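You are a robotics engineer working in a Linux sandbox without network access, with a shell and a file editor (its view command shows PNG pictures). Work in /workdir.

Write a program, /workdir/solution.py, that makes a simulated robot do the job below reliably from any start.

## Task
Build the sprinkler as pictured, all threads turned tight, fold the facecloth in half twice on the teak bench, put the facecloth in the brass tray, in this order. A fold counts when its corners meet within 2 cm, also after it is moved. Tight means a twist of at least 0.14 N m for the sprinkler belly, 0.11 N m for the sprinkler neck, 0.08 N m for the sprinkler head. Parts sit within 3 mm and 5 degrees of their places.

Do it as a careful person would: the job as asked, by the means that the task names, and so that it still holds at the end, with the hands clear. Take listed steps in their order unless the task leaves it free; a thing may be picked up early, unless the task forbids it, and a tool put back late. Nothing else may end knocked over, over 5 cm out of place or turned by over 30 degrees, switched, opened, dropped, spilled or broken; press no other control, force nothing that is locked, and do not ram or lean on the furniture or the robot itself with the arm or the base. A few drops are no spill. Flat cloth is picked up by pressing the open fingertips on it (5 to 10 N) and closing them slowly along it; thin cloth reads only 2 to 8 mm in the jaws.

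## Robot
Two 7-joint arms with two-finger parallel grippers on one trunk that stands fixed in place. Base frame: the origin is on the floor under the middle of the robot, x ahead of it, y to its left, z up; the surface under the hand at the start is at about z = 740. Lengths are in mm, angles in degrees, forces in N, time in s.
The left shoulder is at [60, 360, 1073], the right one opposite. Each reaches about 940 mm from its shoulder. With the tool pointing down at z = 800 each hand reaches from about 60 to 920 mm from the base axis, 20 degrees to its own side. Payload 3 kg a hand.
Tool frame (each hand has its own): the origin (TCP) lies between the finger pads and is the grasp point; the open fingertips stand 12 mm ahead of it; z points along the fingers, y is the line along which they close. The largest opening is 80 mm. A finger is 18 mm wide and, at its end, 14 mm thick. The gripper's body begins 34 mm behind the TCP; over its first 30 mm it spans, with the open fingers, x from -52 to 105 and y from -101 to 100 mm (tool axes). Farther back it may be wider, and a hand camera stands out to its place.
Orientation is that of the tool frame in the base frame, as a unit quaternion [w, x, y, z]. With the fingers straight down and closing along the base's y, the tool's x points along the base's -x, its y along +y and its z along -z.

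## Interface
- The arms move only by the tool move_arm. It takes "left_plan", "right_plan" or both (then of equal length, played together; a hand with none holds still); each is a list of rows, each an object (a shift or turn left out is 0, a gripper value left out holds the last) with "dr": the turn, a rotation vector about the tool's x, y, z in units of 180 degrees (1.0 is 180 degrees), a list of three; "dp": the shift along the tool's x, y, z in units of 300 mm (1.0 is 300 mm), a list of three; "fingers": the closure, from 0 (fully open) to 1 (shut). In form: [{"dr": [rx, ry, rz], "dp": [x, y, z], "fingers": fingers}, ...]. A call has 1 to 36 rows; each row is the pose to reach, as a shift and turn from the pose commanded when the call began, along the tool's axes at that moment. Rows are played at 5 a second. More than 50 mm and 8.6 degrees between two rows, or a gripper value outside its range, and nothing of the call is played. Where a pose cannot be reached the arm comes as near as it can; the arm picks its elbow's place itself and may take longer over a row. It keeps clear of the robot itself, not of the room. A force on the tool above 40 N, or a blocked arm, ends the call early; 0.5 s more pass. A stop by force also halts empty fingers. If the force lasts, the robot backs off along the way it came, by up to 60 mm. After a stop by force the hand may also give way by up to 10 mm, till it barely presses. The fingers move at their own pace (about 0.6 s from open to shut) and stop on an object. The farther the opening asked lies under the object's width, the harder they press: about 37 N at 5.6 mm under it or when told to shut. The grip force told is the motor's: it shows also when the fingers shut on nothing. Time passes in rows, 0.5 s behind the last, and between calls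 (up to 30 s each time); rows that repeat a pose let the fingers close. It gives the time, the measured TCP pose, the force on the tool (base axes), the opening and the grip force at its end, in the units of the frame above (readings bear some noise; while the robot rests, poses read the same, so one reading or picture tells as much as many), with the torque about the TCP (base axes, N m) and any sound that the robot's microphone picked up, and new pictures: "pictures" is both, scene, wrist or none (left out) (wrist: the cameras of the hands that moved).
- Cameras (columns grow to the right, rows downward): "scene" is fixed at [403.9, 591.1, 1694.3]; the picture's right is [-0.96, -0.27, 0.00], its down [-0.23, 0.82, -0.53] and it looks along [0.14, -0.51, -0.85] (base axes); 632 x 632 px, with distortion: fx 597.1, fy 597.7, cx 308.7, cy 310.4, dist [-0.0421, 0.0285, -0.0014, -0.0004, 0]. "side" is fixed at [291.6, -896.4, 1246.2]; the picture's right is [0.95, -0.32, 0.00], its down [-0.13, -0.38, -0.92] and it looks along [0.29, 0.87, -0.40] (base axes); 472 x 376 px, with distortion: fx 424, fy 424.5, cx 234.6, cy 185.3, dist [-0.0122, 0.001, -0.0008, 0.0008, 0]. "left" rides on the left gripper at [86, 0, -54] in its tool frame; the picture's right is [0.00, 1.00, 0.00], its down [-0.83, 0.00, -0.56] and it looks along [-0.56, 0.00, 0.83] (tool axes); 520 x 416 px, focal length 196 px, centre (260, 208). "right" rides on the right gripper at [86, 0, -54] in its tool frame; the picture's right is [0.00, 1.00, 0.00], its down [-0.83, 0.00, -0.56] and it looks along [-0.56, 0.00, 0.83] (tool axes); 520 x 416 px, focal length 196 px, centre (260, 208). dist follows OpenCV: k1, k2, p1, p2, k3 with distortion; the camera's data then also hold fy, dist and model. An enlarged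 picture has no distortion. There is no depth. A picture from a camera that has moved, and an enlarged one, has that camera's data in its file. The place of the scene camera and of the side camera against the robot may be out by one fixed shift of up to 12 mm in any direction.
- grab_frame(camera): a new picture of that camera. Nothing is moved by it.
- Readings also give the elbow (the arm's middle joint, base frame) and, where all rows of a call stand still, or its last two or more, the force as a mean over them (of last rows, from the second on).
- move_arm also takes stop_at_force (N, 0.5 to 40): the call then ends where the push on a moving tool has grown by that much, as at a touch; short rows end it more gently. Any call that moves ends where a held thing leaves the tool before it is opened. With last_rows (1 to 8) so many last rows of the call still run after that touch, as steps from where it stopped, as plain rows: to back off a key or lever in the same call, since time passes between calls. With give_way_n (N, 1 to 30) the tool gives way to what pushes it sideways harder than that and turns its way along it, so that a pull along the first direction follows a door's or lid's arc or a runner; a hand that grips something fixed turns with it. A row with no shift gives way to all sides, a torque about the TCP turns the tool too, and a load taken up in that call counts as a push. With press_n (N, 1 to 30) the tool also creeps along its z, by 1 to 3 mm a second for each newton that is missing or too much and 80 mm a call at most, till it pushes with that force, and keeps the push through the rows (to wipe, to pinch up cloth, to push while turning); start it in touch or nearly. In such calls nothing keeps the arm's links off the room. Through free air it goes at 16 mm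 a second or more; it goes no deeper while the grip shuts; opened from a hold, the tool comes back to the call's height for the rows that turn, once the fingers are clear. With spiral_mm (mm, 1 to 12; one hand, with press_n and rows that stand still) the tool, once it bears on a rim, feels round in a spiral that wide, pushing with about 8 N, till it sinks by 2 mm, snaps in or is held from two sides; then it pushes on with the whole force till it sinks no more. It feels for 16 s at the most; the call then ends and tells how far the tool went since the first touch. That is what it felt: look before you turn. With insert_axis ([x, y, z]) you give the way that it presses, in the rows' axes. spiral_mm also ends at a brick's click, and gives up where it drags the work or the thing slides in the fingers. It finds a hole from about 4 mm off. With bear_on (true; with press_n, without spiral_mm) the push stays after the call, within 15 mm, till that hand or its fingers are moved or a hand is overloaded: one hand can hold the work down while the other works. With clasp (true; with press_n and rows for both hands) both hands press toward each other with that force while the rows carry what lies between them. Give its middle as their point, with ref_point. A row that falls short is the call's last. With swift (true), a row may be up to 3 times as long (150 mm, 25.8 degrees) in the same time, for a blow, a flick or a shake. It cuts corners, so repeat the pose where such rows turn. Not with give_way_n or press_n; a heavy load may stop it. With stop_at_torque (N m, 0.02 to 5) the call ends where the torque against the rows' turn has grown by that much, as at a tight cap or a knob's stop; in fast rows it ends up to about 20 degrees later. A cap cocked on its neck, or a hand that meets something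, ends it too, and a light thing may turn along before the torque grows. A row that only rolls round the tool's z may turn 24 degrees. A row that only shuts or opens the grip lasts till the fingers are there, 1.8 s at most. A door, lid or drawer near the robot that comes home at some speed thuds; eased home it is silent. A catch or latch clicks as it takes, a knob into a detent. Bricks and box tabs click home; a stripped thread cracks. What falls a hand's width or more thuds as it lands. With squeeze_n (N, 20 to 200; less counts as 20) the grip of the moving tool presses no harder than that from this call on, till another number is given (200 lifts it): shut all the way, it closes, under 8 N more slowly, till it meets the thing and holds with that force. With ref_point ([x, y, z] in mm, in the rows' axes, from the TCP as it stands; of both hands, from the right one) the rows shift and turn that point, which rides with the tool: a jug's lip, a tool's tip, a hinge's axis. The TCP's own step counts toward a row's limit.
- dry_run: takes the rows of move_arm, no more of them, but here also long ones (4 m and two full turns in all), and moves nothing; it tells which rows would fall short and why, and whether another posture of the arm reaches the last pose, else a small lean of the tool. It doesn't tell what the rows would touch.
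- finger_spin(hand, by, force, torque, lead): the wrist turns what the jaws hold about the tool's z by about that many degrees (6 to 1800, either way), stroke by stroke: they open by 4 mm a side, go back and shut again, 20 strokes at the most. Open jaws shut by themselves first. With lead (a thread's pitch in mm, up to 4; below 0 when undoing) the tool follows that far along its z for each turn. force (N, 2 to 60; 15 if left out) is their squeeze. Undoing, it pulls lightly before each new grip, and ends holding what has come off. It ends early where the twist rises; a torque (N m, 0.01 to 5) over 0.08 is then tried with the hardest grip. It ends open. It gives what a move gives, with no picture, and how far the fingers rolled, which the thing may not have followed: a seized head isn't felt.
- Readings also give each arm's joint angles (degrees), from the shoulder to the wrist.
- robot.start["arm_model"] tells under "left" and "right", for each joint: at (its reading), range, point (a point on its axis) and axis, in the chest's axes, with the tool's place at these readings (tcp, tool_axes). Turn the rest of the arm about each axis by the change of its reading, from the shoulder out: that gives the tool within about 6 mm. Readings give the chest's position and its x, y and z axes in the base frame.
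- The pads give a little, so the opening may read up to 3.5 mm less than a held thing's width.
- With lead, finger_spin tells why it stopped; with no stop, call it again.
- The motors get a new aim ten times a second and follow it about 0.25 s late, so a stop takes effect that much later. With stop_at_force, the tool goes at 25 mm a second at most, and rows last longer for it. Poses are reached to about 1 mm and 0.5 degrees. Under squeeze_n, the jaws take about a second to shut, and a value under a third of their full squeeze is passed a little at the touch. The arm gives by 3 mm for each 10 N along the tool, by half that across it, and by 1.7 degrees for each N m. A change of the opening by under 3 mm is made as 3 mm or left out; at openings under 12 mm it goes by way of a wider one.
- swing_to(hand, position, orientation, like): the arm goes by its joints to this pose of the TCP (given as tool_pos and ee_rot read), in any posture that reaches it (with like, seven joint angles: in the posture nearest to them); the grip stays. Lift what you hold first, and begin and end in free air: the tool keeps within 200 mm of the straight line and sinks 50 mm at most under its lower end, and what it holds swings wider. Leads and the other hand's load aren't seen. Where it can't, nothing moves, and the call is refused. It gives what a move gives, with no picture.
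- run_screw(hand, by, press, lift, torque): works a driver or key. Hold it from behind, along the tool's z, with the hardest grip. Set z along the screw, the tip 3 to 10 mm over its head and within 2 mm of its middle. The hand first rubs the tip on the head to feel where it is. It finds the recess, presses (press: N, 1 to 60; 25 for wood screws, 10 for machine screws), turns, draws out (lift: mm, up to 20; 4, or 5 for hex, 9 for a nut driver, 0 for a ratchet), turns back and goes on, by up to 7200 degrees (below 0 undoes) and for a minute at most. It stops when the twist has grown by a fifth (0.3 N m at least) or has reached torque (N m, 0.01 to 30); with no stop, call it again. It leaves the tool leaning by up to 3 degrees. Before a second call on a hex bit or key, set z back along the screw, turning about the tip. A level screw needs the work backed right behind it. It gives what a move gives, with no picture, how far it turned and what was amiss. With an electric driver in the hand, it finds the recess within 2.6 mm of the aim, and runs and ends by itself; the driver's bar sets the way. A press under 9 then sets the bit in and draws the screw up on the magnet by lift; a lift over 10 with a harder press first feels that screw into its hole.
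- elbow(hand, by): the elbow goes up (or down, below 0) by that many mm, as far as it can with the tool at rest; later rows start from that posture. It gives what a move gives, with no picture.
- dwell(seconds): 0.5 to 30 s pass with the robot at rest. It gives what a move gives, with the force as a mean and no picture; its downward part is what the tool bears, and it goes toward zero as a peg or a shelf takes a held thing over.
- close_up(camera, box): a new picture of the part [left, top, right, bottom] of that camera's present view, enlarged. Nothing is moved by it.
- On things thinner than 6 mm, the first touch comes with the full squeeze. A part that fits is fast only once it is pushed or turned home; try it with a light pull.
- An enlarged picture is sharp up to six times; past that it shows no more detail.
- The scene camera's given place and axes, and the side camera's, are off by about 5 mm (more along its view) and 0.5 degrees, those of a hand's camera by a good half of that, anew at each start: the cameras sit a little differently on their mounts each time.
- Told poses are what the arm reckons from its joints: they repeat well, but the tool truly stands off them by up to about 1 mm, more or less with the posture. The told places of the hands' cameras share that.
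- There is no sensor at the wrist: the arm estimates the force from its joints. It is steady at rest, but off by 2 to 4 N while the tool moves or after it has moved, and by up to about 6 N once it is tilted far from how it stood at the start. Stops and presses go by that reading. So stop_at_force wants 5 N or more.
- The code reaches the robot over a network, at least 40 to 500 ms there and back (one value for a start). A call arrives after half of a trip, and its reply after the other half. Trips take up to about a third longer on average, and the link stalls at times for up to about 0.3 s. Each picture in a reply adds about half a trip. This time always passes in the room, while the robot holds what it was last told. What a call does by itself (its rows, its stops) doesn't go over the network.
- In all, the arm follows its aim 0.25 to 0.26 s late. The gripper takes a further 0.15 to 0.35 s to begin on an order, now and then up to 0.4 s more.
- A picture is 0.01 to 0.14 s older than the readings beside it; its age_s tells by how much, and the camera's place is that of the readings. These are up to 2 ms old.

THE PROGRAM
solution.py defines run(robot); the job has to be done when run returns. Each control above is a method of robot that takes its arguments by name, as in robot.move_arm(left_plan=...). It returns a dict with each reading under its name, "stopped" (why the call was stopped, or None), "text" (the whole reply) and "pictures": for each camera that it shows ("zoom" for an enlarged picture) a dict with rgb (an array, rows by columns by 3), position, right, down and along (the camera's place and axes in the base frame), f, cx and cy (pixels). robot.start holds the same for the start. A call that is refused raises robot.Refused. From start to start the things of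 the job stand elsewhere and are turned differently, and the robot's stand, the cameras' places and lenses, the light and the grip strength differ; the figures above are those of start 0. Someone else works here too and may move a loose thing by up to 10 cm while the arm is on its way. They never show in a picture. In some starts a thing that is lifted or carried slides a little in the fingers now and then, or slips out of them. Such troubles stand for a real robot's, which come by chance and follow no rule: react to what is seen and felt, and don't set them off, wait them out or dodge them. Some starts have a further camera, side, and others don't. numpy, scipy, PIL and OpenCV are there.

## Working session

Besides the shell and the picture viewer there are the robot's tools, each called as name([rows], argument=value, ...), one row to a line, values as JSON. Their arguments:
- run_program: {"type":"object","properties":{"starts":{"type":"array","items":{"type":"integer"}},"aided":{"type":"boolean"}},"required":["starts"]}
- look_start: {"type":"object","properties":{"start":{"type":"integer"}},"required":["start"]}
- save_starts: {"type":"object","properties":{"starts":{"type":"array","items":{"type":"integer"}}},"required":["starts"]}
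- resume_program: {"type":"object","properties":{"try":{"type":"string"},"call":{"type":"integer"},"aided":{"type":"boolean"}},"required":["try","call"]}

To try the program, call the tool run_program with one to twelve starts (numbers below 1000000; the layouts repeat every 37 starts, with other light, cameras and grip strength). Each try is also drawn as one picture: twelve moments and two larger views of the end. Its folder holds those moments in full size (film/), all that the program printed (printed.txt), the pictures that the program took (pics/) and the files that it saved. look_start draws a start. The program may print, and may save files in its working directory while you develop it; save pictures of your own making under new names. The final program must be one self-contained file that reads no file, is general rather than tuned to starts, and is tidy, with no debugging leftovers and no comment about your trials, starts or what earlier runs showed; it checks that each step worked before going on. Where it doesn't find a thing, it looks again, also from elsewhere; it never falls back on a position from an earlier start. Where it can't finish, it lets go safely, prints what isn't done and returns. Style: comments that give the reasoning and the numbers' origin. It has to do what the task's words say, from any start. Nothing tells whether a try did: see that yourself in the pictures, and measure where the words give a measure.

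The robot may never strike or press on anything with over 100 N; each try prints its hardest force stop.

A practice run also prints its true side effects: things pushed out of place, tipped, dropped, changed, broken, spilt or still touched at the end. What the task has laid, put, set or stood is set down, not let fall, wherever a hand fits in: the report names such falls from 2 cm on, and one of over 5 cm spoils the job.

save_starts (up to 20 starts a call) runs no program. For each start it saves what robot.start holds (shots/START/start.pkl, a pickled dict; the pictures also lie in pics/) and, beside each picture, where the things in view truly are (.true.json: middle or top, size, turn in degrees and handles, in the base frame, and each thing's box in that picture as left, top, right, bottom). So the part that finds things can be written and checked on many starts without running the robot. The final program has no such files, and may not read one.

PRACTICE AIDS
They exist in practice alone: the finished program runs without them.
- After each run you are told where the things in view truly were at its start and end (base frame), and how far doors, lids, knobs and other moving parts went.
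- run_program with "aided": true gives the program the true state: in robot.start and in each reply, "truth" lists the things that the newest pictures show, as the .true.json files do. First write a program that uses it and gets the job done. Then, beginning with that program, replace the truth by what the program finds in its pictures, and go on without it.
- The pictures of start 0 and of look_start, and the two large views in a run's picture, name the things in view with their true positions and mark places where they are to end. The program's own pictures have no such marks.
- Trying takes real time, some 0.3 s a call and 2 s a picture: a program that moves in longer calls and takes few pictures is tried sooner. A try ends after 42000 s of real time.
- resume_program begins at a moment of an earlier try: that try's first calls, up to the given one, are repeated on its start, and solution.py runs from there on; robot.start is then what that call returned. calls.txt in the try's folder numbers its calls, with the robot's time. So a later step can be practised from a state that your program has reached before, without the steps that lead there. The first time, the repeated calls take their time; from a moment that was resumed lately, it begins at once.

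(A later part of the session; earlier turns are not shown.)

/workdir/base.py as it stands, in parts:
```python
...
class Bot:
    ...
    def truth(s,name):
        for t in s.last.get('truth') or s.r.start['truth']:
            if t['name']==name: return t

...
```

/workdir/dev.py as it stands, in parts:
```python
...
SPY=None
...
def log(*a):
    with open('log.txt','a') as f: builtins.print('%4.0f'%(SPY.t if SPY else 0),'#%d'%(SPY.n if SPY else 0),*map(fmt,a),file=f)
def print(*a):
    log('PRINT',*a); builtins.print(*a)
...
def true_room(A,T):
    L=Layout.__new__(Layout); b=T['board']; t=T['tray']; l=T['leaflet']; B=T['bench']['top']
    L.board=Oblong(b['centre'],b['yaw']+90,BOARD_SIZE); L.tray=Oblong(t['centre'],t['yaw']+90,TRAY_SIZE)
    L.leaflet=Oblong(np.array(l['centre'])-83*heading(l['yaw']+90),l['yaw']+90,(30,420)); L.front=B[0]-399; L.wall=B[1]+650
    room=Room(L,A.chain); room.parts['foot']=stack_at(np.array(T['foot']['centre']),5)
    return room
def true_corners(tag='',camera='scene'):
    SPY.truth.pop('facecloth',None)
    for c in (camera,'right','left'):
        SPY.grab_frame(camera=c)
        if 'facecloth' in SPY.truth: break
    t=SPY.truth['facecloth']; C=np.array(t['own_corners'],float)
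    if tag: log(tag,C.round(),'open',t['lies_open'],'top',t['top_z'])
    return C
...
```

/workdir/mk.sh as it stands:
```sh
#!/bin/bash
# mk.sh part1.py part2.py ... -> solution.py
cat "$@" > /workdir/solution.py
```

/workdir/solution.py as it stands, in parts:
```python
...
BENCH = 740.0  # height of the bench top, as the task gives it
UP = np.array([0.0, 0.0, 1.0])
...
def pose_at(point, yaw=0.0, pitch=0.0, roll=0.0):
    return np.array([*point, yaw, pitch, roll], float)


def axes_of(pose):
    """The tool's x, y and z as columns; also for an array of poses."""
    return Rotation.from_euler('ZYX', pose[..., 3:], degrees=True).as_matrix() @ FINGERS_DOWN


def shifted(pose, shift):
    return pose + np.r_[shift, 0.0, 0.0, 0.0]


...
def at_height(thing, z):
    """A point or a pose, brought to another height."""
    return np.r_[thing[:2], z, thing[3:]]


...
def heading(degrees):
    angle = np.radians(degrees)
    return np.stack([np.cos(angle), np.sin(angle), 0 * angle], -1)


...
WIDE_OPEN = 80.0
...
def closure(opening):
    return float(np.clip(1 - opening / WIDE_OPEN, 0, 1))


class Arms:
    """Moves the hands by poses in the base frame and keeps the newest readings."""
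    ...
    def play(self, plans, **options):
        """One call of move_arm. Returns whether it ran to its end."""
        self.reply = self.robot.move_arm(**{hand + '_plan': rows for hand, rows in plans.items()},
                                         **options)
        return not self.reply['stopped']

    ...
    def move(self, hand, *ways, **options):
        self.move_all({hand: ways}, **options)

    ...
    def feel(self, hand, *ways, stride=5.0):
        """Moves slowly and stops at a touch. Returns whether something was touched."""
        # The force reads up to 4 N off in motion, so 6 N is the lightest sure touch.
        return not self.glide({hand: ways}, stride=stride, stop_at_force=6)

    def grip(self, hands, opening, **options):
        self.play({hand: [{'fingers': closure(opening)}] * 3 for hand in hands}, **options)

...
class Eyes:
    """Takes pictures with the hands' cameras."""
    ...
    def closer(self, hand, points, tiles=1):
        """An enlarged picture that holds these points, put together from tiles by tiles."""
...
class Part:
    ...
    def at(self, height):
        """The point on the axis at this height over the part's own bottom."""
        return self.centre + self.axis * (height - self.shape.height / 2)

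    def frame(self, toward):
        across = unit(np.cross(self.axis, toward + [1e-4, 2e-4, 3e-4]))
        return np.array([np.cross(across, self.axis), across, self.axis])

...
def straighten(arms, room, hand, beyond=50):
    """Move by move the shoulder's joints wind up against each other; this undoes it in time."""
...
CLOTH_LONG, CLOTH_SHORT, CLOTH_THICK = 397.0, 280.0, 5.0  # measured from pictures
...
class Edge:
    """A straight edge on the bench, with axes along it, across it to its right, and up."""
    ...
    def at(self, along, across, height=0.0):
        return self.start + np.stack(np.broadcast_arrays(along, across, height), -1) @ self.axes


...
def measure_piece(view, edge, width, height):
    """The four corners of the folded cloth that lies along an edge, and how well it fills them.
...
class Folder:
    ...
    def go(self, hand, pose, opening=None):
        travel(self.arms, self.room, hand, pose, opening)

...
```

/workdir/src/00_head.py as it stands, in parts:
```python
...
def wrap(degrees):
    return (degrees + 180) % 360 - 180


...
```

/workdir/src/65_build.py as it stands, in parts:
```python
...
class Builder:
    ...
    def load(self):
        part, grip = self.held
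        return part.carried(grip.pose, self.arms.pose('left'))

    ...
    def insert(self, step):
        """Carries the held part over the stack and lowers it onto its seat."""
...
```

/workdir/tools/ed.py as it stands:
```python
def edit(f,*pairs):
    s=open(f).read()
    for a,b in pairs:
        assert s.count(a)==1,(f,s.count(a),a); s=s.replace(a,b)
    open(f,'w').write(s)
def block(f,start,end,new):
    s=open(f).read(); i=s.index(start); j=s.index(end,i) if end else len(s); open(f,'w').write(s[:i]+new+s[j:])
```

```bash
cd /workdir && ls runs | grep -E '^031'; tail -60 runs/031_start35/solution.py | grep -n -A14 "def run" | head -40; cat runs/031_start35/calls.txt | sed -n '88,93p'; cat tools/crop.py | head -30; cat src/40_bench.py | sed -n 1,153p
```

```text
031_start3
# crop.py cols size run:call:x0:y0:w ... (fractions of the picture) -> v/a.png
import pickle,glob,os,cv2,numpy as np,sys
cols,S=map(int,sys.argv[1:3]); ims=[]
for a in sys.argv[3:]:
    run,call,x,y,w=a.split(':'); d=f'/workdir/runs/{run}'; sh=pickle.load(open(d+'/shots.pkl','rb'))
    fs=sorted([f for f in glob.glob(d+'/pics/*.png') if not os.path.basename(f).startswith('000_')],key=lambda f:int(os.path.basename(f).split('_')[0]))[-len(sh):]
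    i=[j for j,s in enumerate(sh) if s[0]<=int(call)][-1]
    im=cv2.imread(fs[i]); W=im.shape[1]; x,y,w=[int(float(v)*W) for v in (x,y,w)]
    c=cv2.resize(im[y:y+w,x:x+w],(S,S),interpolation=cv2.INTER_CUBIC)
    cv2.putText(c,f'{run} #{sh[i][0]}',(3,12),0,0.42,(0,255,255),1); ims.append(c)
while len(ims)%cols: ims.append(ims[0]*0)
cv2.imwrite('/workdir/v/a.png',np.vstack([np.hstack(ims[i:i+cols]) for i in range(0,len(ims),cols)]))


# ---------------------------------------------------------------- the bench and what stands on it
# Hues as log(red / green) and log(blue / green). The teak's own is measured in each picture,
# and the others count from it, which takes out the colour of the light.
TEAK_HUE = np.array([0.29, -0.44])
BOARD_HUE = np.array([-0.40, 0.45])
PAPER_HUE = np.array([-0.26, 0.35])
BOARD_TOP, TRAY_FLOOR, TRAY_RIM = BENCH + 10, BENCH + 4, BENCH + 18
BOARD_SIZE, TRAY_SIZE = (300, 220), (280, 210)
BENCH_LENGTH = 1295.0
LEAFLET_WIDTH = 420.0
LEAFLET_SECTION = np.array([(0, 0), (134, 265), (193, 0)], float)  # depth and height of the easel


def likeness(hue, wanted, spread=0.11):
    return np.exp(-0.5 * (norm(hue - wanted) / spread) ** 2)


def commonest(hues, guess):
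    """The peak of these hues that lies nearest to a guess."""
    for reach in (0.2, 0.12, 0.08):
        near = hues[norm(hues - guess) < reach]
        guess = np.median(near, axis=0) if len(near) > 50 else guess
    return guess


def tint(view):
    """The picture's hues, counted from the teak's."""
    return view.hue - commonest(view.hue[::4, ::4].reshape(-1, 2), TEAK_HUE)


class Oblong:
    """A level rectangle."""

    def __init__(self, centre, yaw, size):
        self.centre, self.yaw, self.half = np.array(centre, float), yaw, np.array(size) / 2
        self.axes = np.array([heading(yaw), heading(yaw + 90)])

    def local(self, points):
        return (points - self.centre) @ self.axes.T

    def outside(self, points):
        """How far points lie outside, seen from above; below 0 they are inside."""
        return (np.abs(self.local(points)) - self.half).max(-1)

    def corners(self, margin=0.0):
        signs = np.array([(-1, -1), (1, -1), (1, 1), (-1, 1)])
        return self.centre + signs * (self.half + margin) @ self.axes

    def rim(self, z):
        corners = self.corners()
        points = np.linspace(corners, np.roll(corners, 1, axis=0), 50).reshape(-1, 3)
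        return points * [1, 1, 0] + z * UP


class Chart:
    """A level grid; rows run along x and columns along y."""

    def __init__(self, low, high, step):
        self.step = step
        self.x, self.y = (np.arange(low[k], high[k], step) for k in (0, 1))

    def points(self, z):
        return np.stack(np.broadcast_arrays(self.x[:, None], self.y, z), -1)

    def draw(self, views, measure, z):
        """A measure of the pictures, as the mean over those that show each cell; else 0."""
        total, count = 0.0, 0.0
        for view in views:
            pixels = view.project(self.points(z))
            shown = view.shows(pixels)
            total = total + shown * sample(np.float32(measure(view)), pixels)
            count = count + shown
        return np.float32(total / np.maximum(count, 1))

    def find_oblong(self, views, measure, size, z, yaws):
        """Where the measure is high inside such a rectangle and low round it; and how clearly."""
        drawn = self.draw(views, measure, z)
        reach = self.step * int(np.hypot(*size) / 2 / self.step + 8)
        around = Chart([-reach] * 2, [reach + 1] * 2, self.step).points(0.0)
        best = (None, -1.0)
        for yaw in yaws:
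            outside = Oblong((0, 0, 0), yaw, size).outside(around)
            kernel = np.float32(-outside * np.exp(-0.5 * (outside / 6) ** 2))
            score = cv2.filter2D(drawn, -1, kernel / np.abs(kernel).sum(),
                                 borderType=cv2.BORDER_CONSTANT)
            i, j = np.unravel_index(score.argmax(), score.shape)
            if score[i, j] > best[1]:
                best = (Oblong((self.x[i], self.y[j], z), yaw, size), score[i, j])
        return best


def find_outline(name, views, measure, size, z, beyond=150.0, least=0.3):
    """Finds a rectangular thing anywhere before the robot: first roughly, then to 1.5 mm."""
    rough, _ = Chart((beyond, -500), (1000, 700), 5.0).find_oblong(
        views, measure, size, z, np.arange(-36, 37, 3))
    reach = max(size) / 2 + 70
    fine, clear = Chart(rough.centre - reach, rough.centre + reach, 1.5).find_oblong(
        views, measure, size, z, rough.yaw + np.arange(-3, 3.1, 0.75))
    if clear < least:
        raise Mishap(f'the {name} was not seen')
    return fine


def teak_measure(view):
    return likeness(tint(view), 0)


def find_tray(views):
    def measure(view):
        # The brass shows yellow or, where it mirrors a lamp, white; but never bluish and dim.
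        hue = tint(view)
        return 1 - 2 * np.maximum(likeness(hue, 0), likeness(hue, BOARD_HUE))
    return find_outline('tray', views, measure, TRAY_SIZE, TRAY_RIM - 4)


class Layout:
    """Where the bench ends, and where the board, the tray and the leaflet are."""

    def __init__(self, views):
        def showing(hue):
            return lambda view: likeness(tint(view), hue) - teak_measure(view)

        self.board = find_outline('board', views, showing(BOARD_HUE),
                                  np.array(BOARD_SIZE) - 6, BOARD_TOP)  # less its bare edge
        self.board.half += 3
        self.tray = find_tray(views)
        # The leaflet leans back, so only the strip along its foot lies where the chart puts it.
        self.leaflet = find_outline('leaflet', views, showing(PAPER_HUE), (30, LEAFLET_WIDTH),
                                    BENCH + 5, beyond=self.board.centre[0] + 160, least=0.15)
        # The bench stands square to the robot, with a wall at its left end.
        chart = Chart((150, self.board.centre[1] - 400), (800, self.board.centre[1] + 700), 2.0)
        teak = chart.draw(views, lambda view: 2 * teak_measure(view) - 1, BENCH)
        rise = ndimage.gaussian_filter1d(teak.mean(1), 2, order=1)
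        self.front = chart.x[(rise * (chart.x < self.board.centre[0] - 120)).argmax()]
        fall = ndimage.gaussian_filter1d(teak[chart.x > self.front].mean(0), 3, order=1)
        self.wall = chart.y[(fall * (chart.y > self.board.centre[1] + 200)).argmin()]

    def floor(self, points):
        """The height of the surface under these points."""
        return np.select([self.tray.outside(points) < 0, self.board.outside(points) < 0],
                         [TRAY_RIM, BOARD_TOP], BENCH)

    def solids(self):
        """Points along the edges of the board and the tray, and all over the leaflet."""
        depth, height = np.vstack([np.linspace(a, b, 16) for a, b in
                                   zip(LEAFLET_SECTION, LEAFLET_SECTION[1:])]).T[..., None]
        front = at_height(self.leaflet.centre, BENCH) - self.leaflet.half[0] * self.leaflet.axes[0]
        section = front + depth * self.leaflet.axes[0] + height * UP
        along = np.linspace(-1, 1, 24)[:, None, None] * (LEAFLET_WIDTH / 2 + 8) * self.leaflet.axes[1]
        return np.vstack([self.board.rim(BOARD_TOP), self.tray.rim(TRAY_RIM),
                          (section + along).reshape(-1, 3)])tail: cannot open 'runs/031_start35/solution.py' for reading: No such file or directory
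cat: runs/031_start35/calls.txt: No such file or directory
```

```bash
cd /workdir
cat > eg.py <<'E'
def jaws(tip,yaw,side,opening,tilt):
    pose=pose_at((0,0,0),yaw,0,side*tilt)
    return shifted(pose,tip-axes_of(pose)@[0,side*opening/2,12])
class F2(Folder):
    watch=None
    def see(s,tag,frame):
        if s.watch is not None:
            s.eyes.closer('left',np.array([s.watch+d for d in ([90,0,70],[-70,0,70],[90,0,-15],[-70,0,-15])]))
            if 'facecloth' not in SPY.truth: true_corners()
            C=np.array(SPY.truth['facecloth']['own_corners'],float)
        else: C=true_corners('','right')
        C=((C-frame.start)@frame.axes.T)[s.order]; log('   S',tag,C[0].round(),(C[1:]-C[0]).round(),'spread',spatial.distance.pdist(C[:,:2]).max().round())
    def path(s,tip,yaw,side,inward,v):
        os=np.linspace(v['opening'],v['end'],int((v['opening']-v['end'])/3.5)+1)
        tilt=lambda o:min(np.degrees(np.arcsin(v['H']/(o+14))),v['most'])
        return os,np.array([jaws(tip-heading(inward)*(1-v['share'])*(v['opening']-o)/2,yaw,side,o,tilt(o)) for o in os])
    def scoop(s,point,inward,yaw,v):
        arms=s.arms; side=np.sign(axes_of(pose_at(point,yaw))[:,1]@heading(inward))
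        tip=at_height(point,BENCH+v['H'])+heading(inward)*(v['opening']-v['clear'])
        os,P=s.path(tip,yaw,side,inward,v)
        arms.move('right',shifted(P[0],UP*60),opening=v['opening'])
        arms.feel('right',shifted(P[0],UP*1))
        arms.grip(['right'],v['opening'],press_n=v['push'])
        off=arms.pose('right')-P[0]; P=P+off
        rows=arms.rows('right',np.vstack([P[[0]],P[:-1],P[[-1]*5]]))
        for r,o in zip(rows,np.r_[os[1:],os[-1]-4,os[-1]-8,[0]*4]): r['fingers']=closure(o)
        ok=arms.play({'right':rows},press_n=v['push'])
        if not ok: arms.grip(['right'],0)
        log('  scooped',ok,'off',off,'end',arms.pose('right')-P[-1],'w',arms.width('right'))
        return tip,side
    def unscoop(s,tip,yaw,side,inward,v):
        arms=s.arms; os,P=s.path(tip,yaw,side,inward,v); os,P=os[::-1],P[::-1]
        rows=arms.rows('right',np.vstack([P[[0]],P,P[[-1]]]))
        for r,o in zip(rows,np.r_[os[1:],os[-1],os[-1],os[-1]]): r['fingers']=closure(o)
        arms.play({'right':rows})
    def carry2(s,pad,place,floor,v):
        arms=s.arms; across=v['across']; nose=v.get('nose')
        log('V',v)
        pad=s.inspect(pad,4*CLOTH_THICK); s.see('before',pad); L=CLOTH_LONG/2
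        A=(lambda a:s.L-a) if nose else (lambda a:a); d=180*bool(nose)
        yaw=pad.yaw+90
        tip,side=s.scoop(pad.at(A(s.inset0(across) if not nose else 0),across),pad.yaw+d,yaw,v)
        s.see('scooped',pad)
        a0=v['opening']-v['clear']-(1-v['share'])*(v['opening']-v['end'])/2; hang=L-a0; tl=min(np.degrees(np.arcsin(v['H']/(v['end']+14))),v['most'])
        J=lambda e,a,h:jaws(e.at(A(a),across,h),e.yaw+90,side,v['end'],tl)
        arms.move('right',J(pad,a0+12,55),J(pad,a0+hang-60,hang+20),J(pad,a0+hang-40,hang+60),stride=12)
        s.see('lifted',pad)
        arms.move('right',J(place,L+10,hang+60),J(place,L+10,hang+25),J(place,L-50,hang-20),stride=20)
        arms.move('right',J(place,a0+25,floor+55),J(place,a0,floor+v['H']+v['above']),stride=12)
        s.see('down',place)
        s.unscoop(place.at(A(v['opening']-v['clear']),across,floor+v['H']+v['above']),place.yaw+90,side,place.yaw+d,v)
        s.see('opened',place)
        arms.move('right',*[shifted(arms.pose('right'),UP*r) for r in (35,110)],stride=15)
        s.see('after',place)
        return place
    def inspect(s,edge,height):
        width=CLOTH_SHORT/2
        s.arms.move('right',pose_at(edge.at(edge.length/2,width/2,200),edge.yaw+90,15),opening=WIDE_OPEN)
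        view=s.eyes.closer('right',edge.at([-40,edge.length+40],[[-40],[width+40]]).reshape(-1,3))
        c,full=measure_piece(view,edge,width,height); log('  piece',c.round())
        e=Edge(edge.at(*c[0]),edge.at(*c[1])); s.L=e.length; s.c2=(edge.at(*c[2])-e.start)@e.axes.T
        return e
    def inset0(s,across): return s.c2[0]*across/s.c2[1]
def resumed(R,watch=True):
    R.grab_frame(camera='scene'); A=Arms(R); E=Eyes(A); T=dict(R.truth)
    if 'leaflet' not in T: T['leaflet']=dict(centre=[T['board']['centre'][0]+400,T['board']['centre'][1],0],yaw=-90)
    room=true_room(A,T); F=F2(A,E,room); F.calibrated=True
    A.yaw_near['right']=70
    C=true_corners(); a=C[:,2].argmin(); F.order=[a,a^1,3-(a^1),3-a]
    return F,C[a]
def watch_from(F,edge,along=20):
    F.watch=edge.at(along,30)
    F.go('left',pose_at(edge.at(along-20,-200,200),edge.yaw-90,-20)); F.arms.move('left',pose_at(edge.at(along-20,-170,55),edge.yaw-90,-25))
BASE=dict(opening=70,clear=5,end=17,H=16.5,most=18,share=1,push=10,across=70,above=2)
E
cat > e14.py <<'E'
@guarded
def run(R):
    F,c=resumed(R); pad=Edge(c,c+198*heading(-20)); straighten(F.arms,F.room,'right',25); watch_from(F,pad)
    for v in ({},{}):
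        F.carry2(pad,pad,0,{**BASE,**v})
E
./mk.sh src/*.py dev.py ef.py eg.py e14.py && python3 -c "import ast;ast.parse(open('solution.py').read())"
```

```text
(no output)
```

resume_program(try="041_start3", call=102, aided=true)

```text
start 3: the program ran to its end; ended at 306 s after 24 calls; force stops 0; side effects: none; picture: runs/042_start3/film.png
truly, at the start (base frame, mm): sprinkler foot middle [574.0, 222.0, 769.0], turned 83.0 degrees; sieve thimble middle [436.0, 353.0, 762.0], turned -24.0 degrees; petal collar middle [395.0, 175.0, 751.0], turned -55.0 degrees; sprinkler belly middle [660.0, 301.0, 776.0], turned -102.0 degrees; sprinkler neck middle [514.0, 320.0, 761.0], turned -154.0 degrees; sprinkler head middle [405.0, 266.0, 763.0], turned -143.0 degrees; facecloth middle [720.0, -393.0, 761.0], its own corners [[650.0, -307.0, 765.0], [737.0, -280.0, 743.0], [749.0, -327.0, 748.0], [624.0, -464.0, 745.0]], 27% lying open; teak bench top [733.0, 128.0, 740.0], turned -90.0 degrees; towel tray top [544.0, -35.0, 744.0], turned -72.0 degrees; sprinkler board middle [550.0, 270.0, 745.0], turned -89.0 degrees; brass tray middle [544.0, -35.0, 749.0], turned -72.0 degrees; sprinkler leaflet middle [862.0, 198.0, 873.0], turned -86.0 degrees
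truly, at the end (base frame, mm): sprinkler foot middle [574.0, 222.0, 769.0], turned 83.0 degrees; sieve thimble middle [436.0, 353.0, 762.0], turned -24.0 degrees; petal collar middle [395.0, 175.0, 751.0], turned -55.0 degrees; sprinkler belly middle [660.0, 301.0, 776.0], turned -102.0 degrees; sprinkler neck middle [514.0, 320.0, 761.0], turned -154.0 degrees; sprinkler head middle [405.0, 266.0, 763.0], turned -143.0 degrees; facecloth middle [486.0, -337.0, 753.0], its own corners [[424.0, -247.0, 763.0], [407.0, -253.0, 753.0], [427.0, -241.0, 743.0], [419.0, -259.0, 743.0]], 26% lying open; teak bench top [733.0, 128.0, 740.0], turned -90.0 degrees; towel tray top [544.0, -35.0, 744.0], turned -72.0 degrees; brass tray middle [544.0, -35.0, 749.0], turned -72.0 degrees; sprinkler board middle [550.0, 270.0, 745.0], turned -89.0 degrees
```

```bash
cd /workdir; cut -c1-220 runs/042_start3/log.txt
```

```text
 263 #4   unwound [-1 -3.6 1.1 119.5 -0.1 64.4 0.1] [590.5 -359.3 1092.5 0.11 0.34 -0.23]
 269 #6 V {'opening': 70, 'clear': 5, 'end': 17, 'H': 16.5, 'most': 18, 'share': 1, 'push': 10, 'across': 70, 'above': 2}
 272 #8   piece [[-7 4] [191 -10] [1 146] [196 134]]
 272 #9    S before [7 -3 3] [[2 -3 5] [-8 11 17] [8 11 26]] spread 17
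 284 #13   scooped True off [0.72 0.18 1 0.13 -0.23 0.22] end [0.08 0.04 -3.2 -0.44 -0.46 -0.27] w 16.7
 284 #14    S scooped [16 25 3] [[-0 -8 5] [3 -3 24] [35 -15 62]] spread 38
 289 #16    S lifted [119 29 158] [[-3 -21 27] [-3 -11 48] [22 -26 74]] spread 34
 295 #19    S down [22 25 3] [[1 -14 8] [1 -5 32] [28 -19 60]] spread 34
 301 #21    S opened [17 18 3] [[0 -19 0] [-13 -2 10] [-0 -12 22]] spread 22
 304 #23    S after [16 19 3] [[1 -20 0] [-13 -2 10] [1 -13 20]] spread 23
 304 #23 V {'opening': 70, 'clear': 5, 'end': 17, 'H': 16.5, 'most': 18, 'share': 1, 'push': 10, 'across': 70, 'above': 2}
 305 #24    ! [right hand out of reach, approached as far as the arm can: row 2 (row 2: joint 5, 6 at its end (1 is at the shoulder); short by 20.0 mm and 4.0 degrees)]
 305 #24 Traceback (most recent call last):
  File "solution.py", line 2203, in run
    try: f(R)
         ~^^^
  File "solution.py", line 2324, in run
    F.carry2(pad,pad,0,{**BASE,**v})
    ~~~~~~~~^^^^^^^^^^^^^^^^^^^^^^^^
  File "solution.py", line 2284, in carry2
    pad=s.inspect(pad,4*CLOTH_THICK); s.see('before',pad); L=CLOTH_LONG/2
  File "solution.py", line 2303, in inspect
    s.arms.move('right',pose_at(edge.at(edge.length/2,width/2,200),edge.yaw+90,15),opening=WIDE_OPEN)
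    ~~~~~~~~~~~^^^^^^^^^^^^^^^^^^^^^^^^^^^^^^^^^^^^^^^^^^^^^^^^^^^^^^^^^^^^^^^^^^^^^^^^^^^^^^^^^^^^^^
  File "solution.py", line 225, in move
    self.move_all({hand: ways}, **options)
    ~~~~~~~~~~~~~^^^^^^^^^^^^^^^^^^^^^^^^^
  File "solution.py", line 222, in move_all
    raise Mishap(self.reply['stopped'] or 'a pose was out of reach')
<run_path>.Mishap: a pose was out of reach
```

```bash
cd /workdir && cat runs/042_start3/calls.txt | tail -26 | tr '\n' ';'; python3 tools/p.py 3 520 416 042_start3:9,14,16,19,21,23
```

```text
101 256.8 s move_arm;102 257.0 s close_up;103 257.3 s grab_frame;104 257.7 s grab_frame;105 260.7 s move_arm;106 263.0 s swing_to;107 267.6 s move_arm;108 269.3 s move_arm;109 271.8 s move_arm;110 272.0 s close_up;111 272.5 s close_up;112 274.6 s move_arm;113 277.7 s move_arm;114 279.1 s move_arm;115 284.0 s move_arm;116 284.2 s close_up;117 288.8 s move_arm;118 289.0 s close_up;119 292.4 s move_arm;120 295.4 s move_arm;121 295.6 s close_up;122 301.2 s move_arm;123 301.4 s close_up;124 303.8 s move_arm;125 304.1 s close_up;126 305.4 s move_arm;
```

View /workdir/v/a.png

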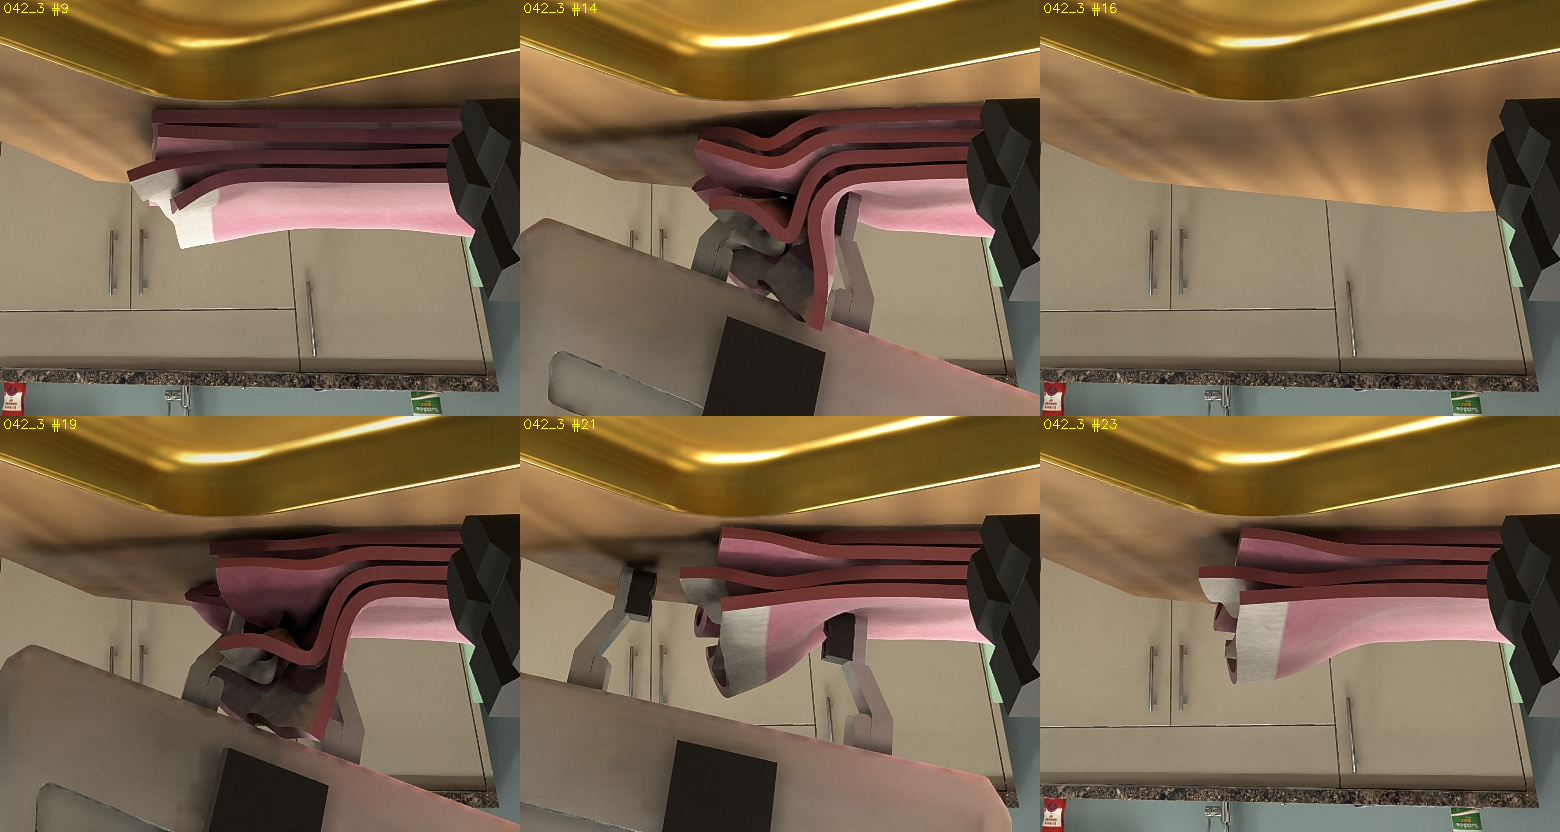

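```bash
cd /workdir && python3 - <<'E'
import sys; sys.path.insert(0,'tools')
from ed import *
edit('eg.py',("J(place,L+10,hang+60),J(place,L+10,hang+25),J(place,L-50,hang-20)","J(place,L+10+v['drag'],hang+70),J(place,L+10+v['drag'],hang+35),J(place,L-50,hang-20)"),
("above=2)","above=2,drag=0)"),
("        arms.move('right',*[shifted(arms.pose('right'),UP*r) for r in (35,110)],stride=15)\n","        arms.move('right',shifted(arms.pose('right'),UP*35),pose_at(place.at(L/2,across,130),place.yaw+90),stride=15)\n"),
("pose_at(edge.at(edge.length/2,width/2,200),edge.yaw+90,15)","pose_at(edge.at(edge.length/2+30,width/2,180),edge.yaw+90,5)"))
E
cat > e14.py <<'E'
@guarded
def run(R):
    F,c=resumed(R); pad=Edge(c,c+198*heading(-20)); straighten(F.arms,F.room,'right',25); watch_from(F,pad)
    for v in ({'nose':1,'drag':30},{'nose':1,'drag':30}):
        F.carry2(pad,pad,0,{**BASE,**v})
E
./mk.sh src/*.py dev.py ef.py eg.py e14.py
```

```text
(no output)
```

resume_program(try="041_start3", call=102, aided=true)

```text
start 3: the program ran to its end; ended at 340 s after 40 calls; force stops 0; side effects: none; picture: runs/043_start3/film.png
truly, at the start (base frame, mm): sprinkler foot middle [574.0, 222.0, 769.0], turned 83.0 degrees; sieve thimble middle [436.0, 353.0, 762.0], turned -24.0 degrees; petal collar middle [395.0, 175.0, 751.0], turned -55.0 degrees; sprinkler belly middle [660.0, 301.0, 776.0], turned -102.0 degrees; sprinkler neck middle [514.0, 320.0, 761.0], turned -154.0 degrees; sprinkler head middle [405.0, 266.0, 763.0], turned -143.0 degrees; facecloth middle [720.0, -393.0, 761.0], its own corners [[650.0, -307.0, 765.0], [737.0, -280.0, 743.0], [749.0, -327.0, 748.0], [624.0, -464.0, 745.0]], 27% lying open; teak bench top [733.0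, 128.0, 740.0], turned -90.0 degrees; towel tray top [544.0, -35.0, 744.0], turned -72.0 degrees; sprinkler board middle [550.0, 270.0, 745.0], turned -89.0 degrees; brass tray middle [544.0, -35.0, 749.0], turned -72.0 degrees; sprinkler leaflet middle [862.0, 198.0, 873.0], turned -86.0 degrees
truly, at the end (base frame, mm): sprinkler foot middle [574.0, 222.0, 769.0], turned 83.0 degrees; sieve thimble middle [436.0, 353.0, 762.0], turned -24.0 degrees; petal collar middle [395.0, 175.0, 751.0], turned -55.0 degrees; sprinkler belly middle [660.0, 301.0, 776.0], turned -102.0 degrees; sprinkler neck middle [514.0, 320.0, 761.0], turned -154.0 degrees; sprinkler head middle [405.0, 266.0, 763.0], turned -143.0 degrees; facecloth middle [474.0, -331.0, 754.0], its own corners [[434.0, -236.0, 764.0], [405.0, -244.0, 761.0], [410.0, -232.0, 747.0], [406.0, -237.0, 743.0]], 25% lying open; teak bench top [733.0, 128.0, 740.0], turned -90.0 degrees; towel tray top [544.0, -35.0, 744.0], turned -72.0 degrees; brass tray middle [544.0, -35.0, 749.0], turned -72.0 degrees; sprinkler board middle [550.0, 270.0, 745.0], turned -89.0 degrees
```

```bash
cd /workdir; cut -c1-200 runs/043_start3/log.txt | grep -v " V "
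```

```text
 263 #4   unwound [0.2 -3.8 0 119.8 -0.2 64.1 0] [590.4 -358.8 1093 0.23 0 -0.11]
 272 #8   piece [[-8 6] [191 -10] [2 146] [196 135]]
 272 #9    S before [8 -5 3] [[2 -3 5] [-8 11 17] [8 11 26]] spread 17
 288 #13   scooped True off [0.1 0.29 0.71 0.29 -0.06 -0.67] end [0.69 -0.41 -4.6 -0.29 -0.12 0.18] w 16.1
 288 #14    S scooped [8 -5 3] [[3 -2 5] [-8 11 17] [9 10 25]] spread 17
 293 #16    S lifted [58 2 30] [[-6 -6 11] [-30 4 15] [-33 -8 44]] spread 34
 300 #19    S down [-5 -0 3] [[2 -5 4] [0 6 18] [21 -4 23]] spread 23
 304 #21    S opened [-5 -0 3] [[2 -5 4] [-1 7 18] [19 -5 23]] spread 23
 308 #23    S after [-5 -0 3] [[2 -5 4] [-1 7 18] [19 -5 23]] spread 23
 309 #25   piece [[-8 -6] [194 0] [-9 137] [185 142]]
 309 #26    S before [3 6 3] [[2 -5 4] [-1 7 18] [19 -6 23]] spread 23
 321 #30   scooped True off [0.19 -0.06 0.51 0.04 -0.08 -0.57] end [1.3 -0.15 -4.1 -0.2 -0.27 -0.04] w 16.4
 321 #31    S scooped [7 4 3] [[3 -4 4] [-0 8 18] [21 -5 23]] spread 24
 325 #33    S lifted [58 2 30] [[-8 -7 14] [-31 5 19] [-35 -11 50]] spread 36
 332 #36    S down [-3 2 3] [[2 -6 4] [1 7 18] [25 -10 21]] spread 29
 337 #38    S opened [-2 2 3] [[1 -6 4] [1 7 18] [25 -10 21]] spread 30
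 340 #40    S after [-3 2 3] [[2 -6 4] [1 7 18] [26 -11 21]] spread 30
```

```bash
cd /workdir && python3 - <<'E'
import sys; sys.path.insert(0,'tools')
from ed import *
block('eg.py',"    def carry2(","    def inspect(",'''    def carry2(s,pad,place,floor,v):
        arms=s.arms; across=v['across']; nose=v.get('nose'); skew=v.get('skew',0)
        log('V',v)
        pad=s.inspect(pad,4*CLOTH_THICK); s.see('before',pad); L=CLOTH_LONG/2+(45 if skew else 0)
        def line(e):
            p=e.at(s.L if nose else s.inset0(across),across); return Edge(p,p+L*heading(e.yaw+180*bool(nose)-skew))
        src,dst=line(pad),line(place); turn=90-180*bool(nose)
        tip,side=s.scoop(src.start,src.yaw,wrap(src.yaw+turn),v)
        s.see('scooped',pad)
        a0=v['opening']-v['clear']-(1-v['share'])*(v['opening']-v['end'])/2; hang=L-a0; tl=min(np.degrees(np.arcsin(v['H']/(v['end']+14))),v['most'])
        J=lambda e,a,h:jaws(e.at(a,0,h),wrap(e.yaw+turn),side,v['end'],tl)
        arms.move('right',J(src,a0+12,55),J(src,a0+hang-60,hang+20),J(src,a0+hang-40,hang+60),stride=12)
        s.see('lifted',pad)
        arms.move('right',J(dst,L+10+v['drag'],hang+70),J(dst,L+10+v['drag'],hang+35),J(dst,L-50,hang-20),stride=20)
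        arms.move('right',J(dst,a0+25,floor+55),J(dst,a0,floor+v['H']+v['above']),stride=12)
        s.see('down',place)
        s.unscoop(dst.at(v['opening']-v['clear'],0,floor+v['H']+v['above']),wrap(dst.yaw+turn),side,dst.yaw,v)
        arms.move('right',shifted(arms.pose('right'),UP*35),pose_at(place.at(100,70,130),place.yaw+90),stride=15)
        s.see('after',place)
        return place
''')
E
cat > e14.py <<'E'
@guarded
def run(R):
    F,c=resumed(R); pad=Edge(c,c+198*heading(-20)); straighten(F.arms,F.room,'right',25); watch_from(F,pad)
    for v in [dict(across=6,skew=35,opening=64)]*2:
        F.carry2(pad,pad,0,{**BASE,**v})
E
./mk.sh src/*.py dev.py ef.py eg.py e14.py
```

```text
(no output)
```

resume_program(try="041_start3", call=102, aided=true)

```text
start 3: the program ran to its end; ended at 344 s after 38 calls; force stops 0; side effects: none; picture: runs/044_start3/film.png
truly, at the start (base frame, mm): sprinkler foot middle [574.0, 222.0, 769.0], turned 83.0 degrees; sieve thimble middle [436.0, 353.0, 762.0], turned -24.0 degrees; petal collar middle [395.0, 175.0, 751.0], turned -55.0 degrees; sprinkler belly middle [660.0, 301.0, 776.0], turned -102.0 degrees; sprinkler neck middle [514.0, 320.0, 761.0], turned -154.0 degrees; sprinkler head middle [405.0, 266.0, 763.0], turned -143.0 degrees; facecloth middle [720.0, -393.0, 761.0], its own corners [[650.0, -307.0, 765.0], [737.0, -280.0, 743.0], [749.0, -327.0, 748.0], [624.0, -464.0, 745.0]], 27% lying open; teak bench top [733.0, 128.0, 740.0], turned -90.0 degrees; towel tray top [544.0, -35.0, 744.0], turned -72.0 degrees; sprinkler board middle [550.0, 270.0, 745.0], turned -89.0 degrees; brass tray middle [544.0, -35.0, 749.0], turned -72.0 degrees; sprinkler leaflet middle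 [862.0, 198.0, 873.0], turned -86.0 degrees
truly, at the end (base frame, mm): sprinkler foot middle [574.0, 222.0, 769.0], turned 83.0 degrees; sieve thimble middle [436.0, 353.0, 762.0], turned -24.0 degrees; petal collar middle [395.0, 175.0, 751.0], turned -55.0 degrees; sprinkler belly middle [660.0, 301.0, 776.0], turned -102.0 degrees; sprinkler neck middle [514.0, 320.0, 761.0], turned -154.0 degrees; sprinkler head middle [405.0, 266.0, 763.0], turned -143.0 degrees; facecloth middle [479.0, -342.0, 752.0], its own corners [[436.0, -247.0, 771.0], [416.0, -250.0, 749.0], [440.0, -241.0, 748.0], [435.0, -246.0, 743.0]], 26% lying open; teak bench top [733.0, 128.0, 740.0], turned -90.0 degrees; towel tray top [544.0, -35.0, 744.0], turned -72.0 degrees; brass tray middle [544.0, -35.0, 749.0], turned -72.0 degrees; sprinkler board middle [550.0, 270.0, 745.0], turned -89.0 degrees
```

```bash
cd /workdir; cut -c1-200 runs/044_start3/log.txt | grep -v " V "
```

```text
 263 #4   unwound [-0.7 -3.8 0.9 119.8 -0.1 64.1 0] [590.4 -358.4 1092.9 0.23 0.12 -0.23]
 272 #8   piece [[-8 6] [191 -10] [2 146] [196 135]]
 272 #9    S before [8 -5 3] [[2 -3 5] [-8 11 17] [8 11 26]] spread 17
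 284 #13   scooped True off [0.36 -0.42 0.44 -0.09 -0.1 0.59] end [0.26 -1.3 -3.4 0.31 0.49 -0.55] w 13
 284 #14    S scooped [46 23 5] [[-0 -4 7] [-10 9 19] [-6 -2 40]] spread 16
 290 #16    S lifted [164 105 233] [[0 -3 8] [-10 9 19] [-5 -1 40]] spread 16
 298 #19    S down [47 21 10] [[-0 -4 8] [-11 8 19] [-7 -1 40]] spread 16
 305 #22    S after [27 6 3] [[2 -10 1] [-16 5 10] [0 -5 32]] spread 23
 306 #24   piece [[2 -6] [196 15] [-4 140] [186 166]]
 306 #25    S before [26 9 3] [[1 -10 1] [-16 7 10] [-0 -5 32]] spread 23
 318 #29   scooped True off [0.71 -0.03 0.44 0.29 -0.09 0.69] end [0.38 0.09 -3.4 -0.05 0.25 -0.71] w 10.5
 318 #30    S scooped [44 24 4] [[5 -8 7] [-9 10 13] [-2 -2 40]] spread 22
 324 #32    S lifted [162 109 232] [[6 -8 7] [-7 10 13] [-2 -2 40]] spread 22
 332 #35    S down [43 22 7] [[7 -5 9] [-7 13 15] [-3 1 42]] spread 22
 344 #38    S after [27 1 3] [[3 -6 5] [-16 10 6] [1 1 28]] spread 26
```

```bash
cd /workdir && python3 tools/p.py 3 520 416 044_start3:14,19,22,30,35,38
```

```text
(no output)
```

View /workdir/v/a.png

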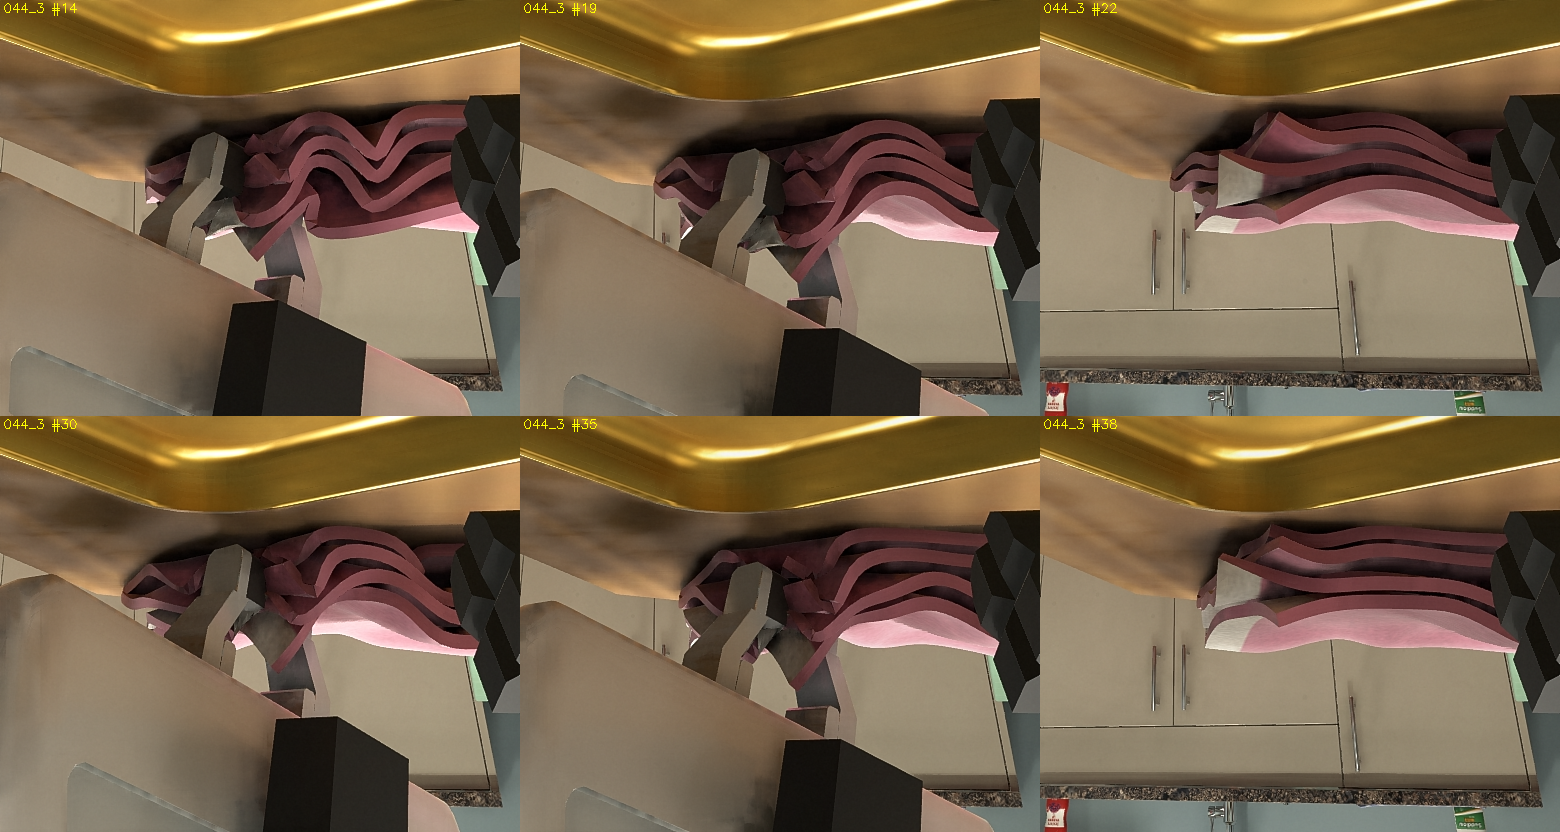

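```bash
cd /workdir && python3 - <<'E'
import sys; sys.path.insert(0,'tools')
from ed import *
edit('eg.py',("J=lambda e,a,h:jaws(e.at(a,0,h),wrap(e.yaw+turn),side,v['end'],tl)","J=lambda e,a,h,t=tl:jaws(e.at(a,0,h),wrap(e.yaw+turn),side,v['end'],t); T=-v['over']; D=v['drag']"),
("arms.move('right',J(dst,L+10+v['drag'],hang+70),J(dst,L+10+v['drag'],hang+35),J(dst,L-50,hang-20),stride=20)\n        arms.move('right',J(dst,a0+25,floor+55),J(dst,a0,floor+v['H']+v['above']),stride=12)",
"arms.move('right',J(dst,L+10+D,hang+80,0),J(dst,L+10+D,hang+50,T),stride=25); s.see('over',place)\n        arms.move('right',J(dst,L+D,hang+20,T),J(dst,L-50+D*0.7,hang-20,T),stride=15); s.see('touched',place)\n        arms.move('right',J(dst,a0+40+D*0.4,floor+75,max(T,-20)),J(dst,a0+25,floor+50,0),J(dst,a0,floor+v['H']+v['above']),stride=12)"),
("drag=0)","drag=0,over=-18)"),
("pad=s.inspect(pad,4*CLOTH_THICK); s.see('before',pad)","pad=s.inspect(pad,4*CLOTH_THICK+v.get('from',0)); s.see('before',pad)"),
("s.scoop(src.start,src.yaw,wrap(src.yaw+turn),v)","s.scoop(src.start+UP*v.get('from',0),src.yaw,wrap(src.yaw+turn),v)"),
("tip=at_height(point,BENCH+v['H'])+","tip=point+UP*v['H']+"),
("def watch_from","def tray_place(F):\n    t=F.room.layout.tray; a=t.centre+np.array([-100,70])@t.axes; return Edge(a,a+198*t.axes[0])\ndef watch_from"))
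E
cat > e14.py <<'E'
@guarded
def run(R):
    F,c=resumed(R); pad=Edge(c,c+198*heading(-20)); straighten(F.arms,F.room,'right',25); place=tray_place(F)
    v=dict(nose=1,drag=20,over=45)
    F.carry2(pad,place,4,{**BASE,**v})
    F.carry2(place,place,4,{**BASE,**v,'from':4})
E
./mk.sh src/*.py dev.py ef.py eg.py e14.py
python3 - <<'E'
import json,glob
import numpy as np
o=[]
for s in range(37):
    for f in glob.glob(f'/workdir/shots/{s}/pics/*scene.true.json'):
        T=json.load(open(f)); T=T if isinstance(T,list) else T.get('things',T)
        t=[t for t in T if t['name']=='brass tray'][0]; b=[t for t in T if 'bench' in t['name']][0]
        o.append([*t['centre'][:2],t['yaw']+90,b['top'][0]-399,b['top'][1]-645])
o=np.array(o); print(o.min(0),o.max(0),o.mean(0).round())
E
```

```text
[ 411. -103.  -20.  234. -617.] [ 619.  102.   20.  384. -417.] [ 505.    4.    2.  295. -493.]
```

resume_program(try="041_start3", call=102, aided=true)

```text
start 3: the program ran to its end; ended at 289 s after 17 calls; force stops 0; side effects: face towel is still touched; picture: runs/045_start3/film.png
truly, at the start (base frame, mm): sprinkler foot middle [574.0, 222.0, 769.0], turned 83.0 degrees; sieve thimble middle [436.0, 353.0, 762.0], turned -24.0 degrees; petal collar middle [395.0, 175.0, 751.0], turned -55.0 degrees; sprinkler belly middle [660.0, 301.0, 776.0], turned -102.0 degrees; sprinkler neck middle [514.0, 320.0, 761.0], turned -154.0 degrees; sprinkler head middle [405.0, 266.0, 763.0], turned -143.0 degrees; facecloth middle [720.0, -393.0, 761.0], its own corners [[650.0, -307.0, 765.0], [737.0, -280.0, 743.0], [749.0, -327.0, 748.0], [624.0, -464.0, 745.0]], 27% lying open; teak bench top [733.0, 128.0, 740.0], turned -90.0 degrees; towel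 tray top [544.0, -35.0, 744.0], turned -72.0 degrees; sprinkler board middle [550.0, 270.0, 745.0], turned -89.0 degrees; brass tray middle [544.0, -35.0, 749.0], turned -72.0 degrees; sprinkler leaflet middle [862.0, 198.0, 873.0], turned -86.0 degrees
truly, at the end (base frame, mm): sprinkler foot middle [574.0, 222.0, 769.0], turned 83.0 degrees; sieve thimble middle [436.0, 353.0, 762.0], turned -24.0 degrees; petal collar middle [395.0, 175.0, 751.0], turned -55.0 degrees; sprinkler belly middle [660.0, 301.0, 776.0], turned -102.0 degrees; sprinkler neck middle [514.0, 320.0, 761.0], turned -154.0 degrees; sprinkler head middle [405.0, 266.0, 763.0], turned -143.0 degrees; facecloth middle [463.0, -57.0, 826.0], its own corners [[413.0, 0.0, 761.0], [409.0, -13.0, 747.0], [422.0, 0.0, 747.0], [437.0, 3.0, 747.0]], 9% lying open; teak bench top [733.0, 128.0, 740.0], turned -90.0 degrees; towel tray top [544.0, -35.0, 744.0], turned -72.0 degrees; brass tray middle [544.0, -35.0, 749.0], turned -72.0 degrees; sprinkler board middle [550.0, 270.0, 745.0], turned -89.0 degrees; sprinkler leaflet middle [862.0, 198.0, 873.0], turned -86.0 degrees
```

```bash
cd /workdir; cut -c1-200 runs/045_start3/log.txt | grep -v " V "
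```

```text
 263 #4   unwound [0.2 -3.8 0 119.8 -0.2 64.1 0] [590.4 -358.8 1093 0.23 0 -0.11]
 266 #6   piece [[-7 6] [192 -10] [3 146] [196 135]]
 266 #7    S before [7 -5 3] [[2 -3 5] [-8 11 17] [8 11 26]] spread 17
 278 #11   scooped True off [0.64 -0.17 0.61 -0.14 0.14 -0.7] end [0.29 0.28 -5 -0.03 -0.01 0.42] w 15.5
 278 #12    S scooped [7 -5 3] [[2 -3 5] [-8 11 17] [8 10 25]] spread 17
 282 #14    S lifted [50 3 29] [[-3 -8 12] [-27 2 17] [-30 -7 42]] spread 31
 287 #16    S over [-10 4 33] [[-6 -2 4] [-26 4 3] [-35 -4 24]] spread 36
 289 #17    ! [right hand out of reach, approached as far as the arm can: row 6 (row 6: joint 6 at its end (1 is at the shoulder); short by 7.0 mm and 0.0 degrees)]
 289 #17 Traceback (most recent call last):
  File "solution.py", line 2203, in run
    try: f(R)
         ~^^^
  File "solution.py", line 2327, in run
    F.carry2(pad,place,4,{**BASE,**v})
    ~~~~~~~~^^^^^^^^^^^^^^^^^^^^^^^^^^
  File "solution.py", line 2295, in carry2
    arms.move('right',J(dst,L+D,hang+20,T),J(dst,L-50+D*0.7,hang-20,T),stride=15); s.see('touched',place)
    ~~~~~~~~~^^^^^^^^^^^^^^^^^^^^^^^^^^^^^^^^^^^^^^^^^^^^^^^^^^^^^^^^^^^^^^^^^^^^
  File "solution.py", line 225, in move
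    self.move_all({hand: ways}, **options)
    ~~~~~~~~~~~~~^^^^^^^^^^^^^^^^^^^^^^^^^
  File "solution.py", line 222, in move_all
    raise Mishap(self.reply['stopped'] or 'a pose was out of reach')
<run_path>.Mishap: a pose was out of reach
```

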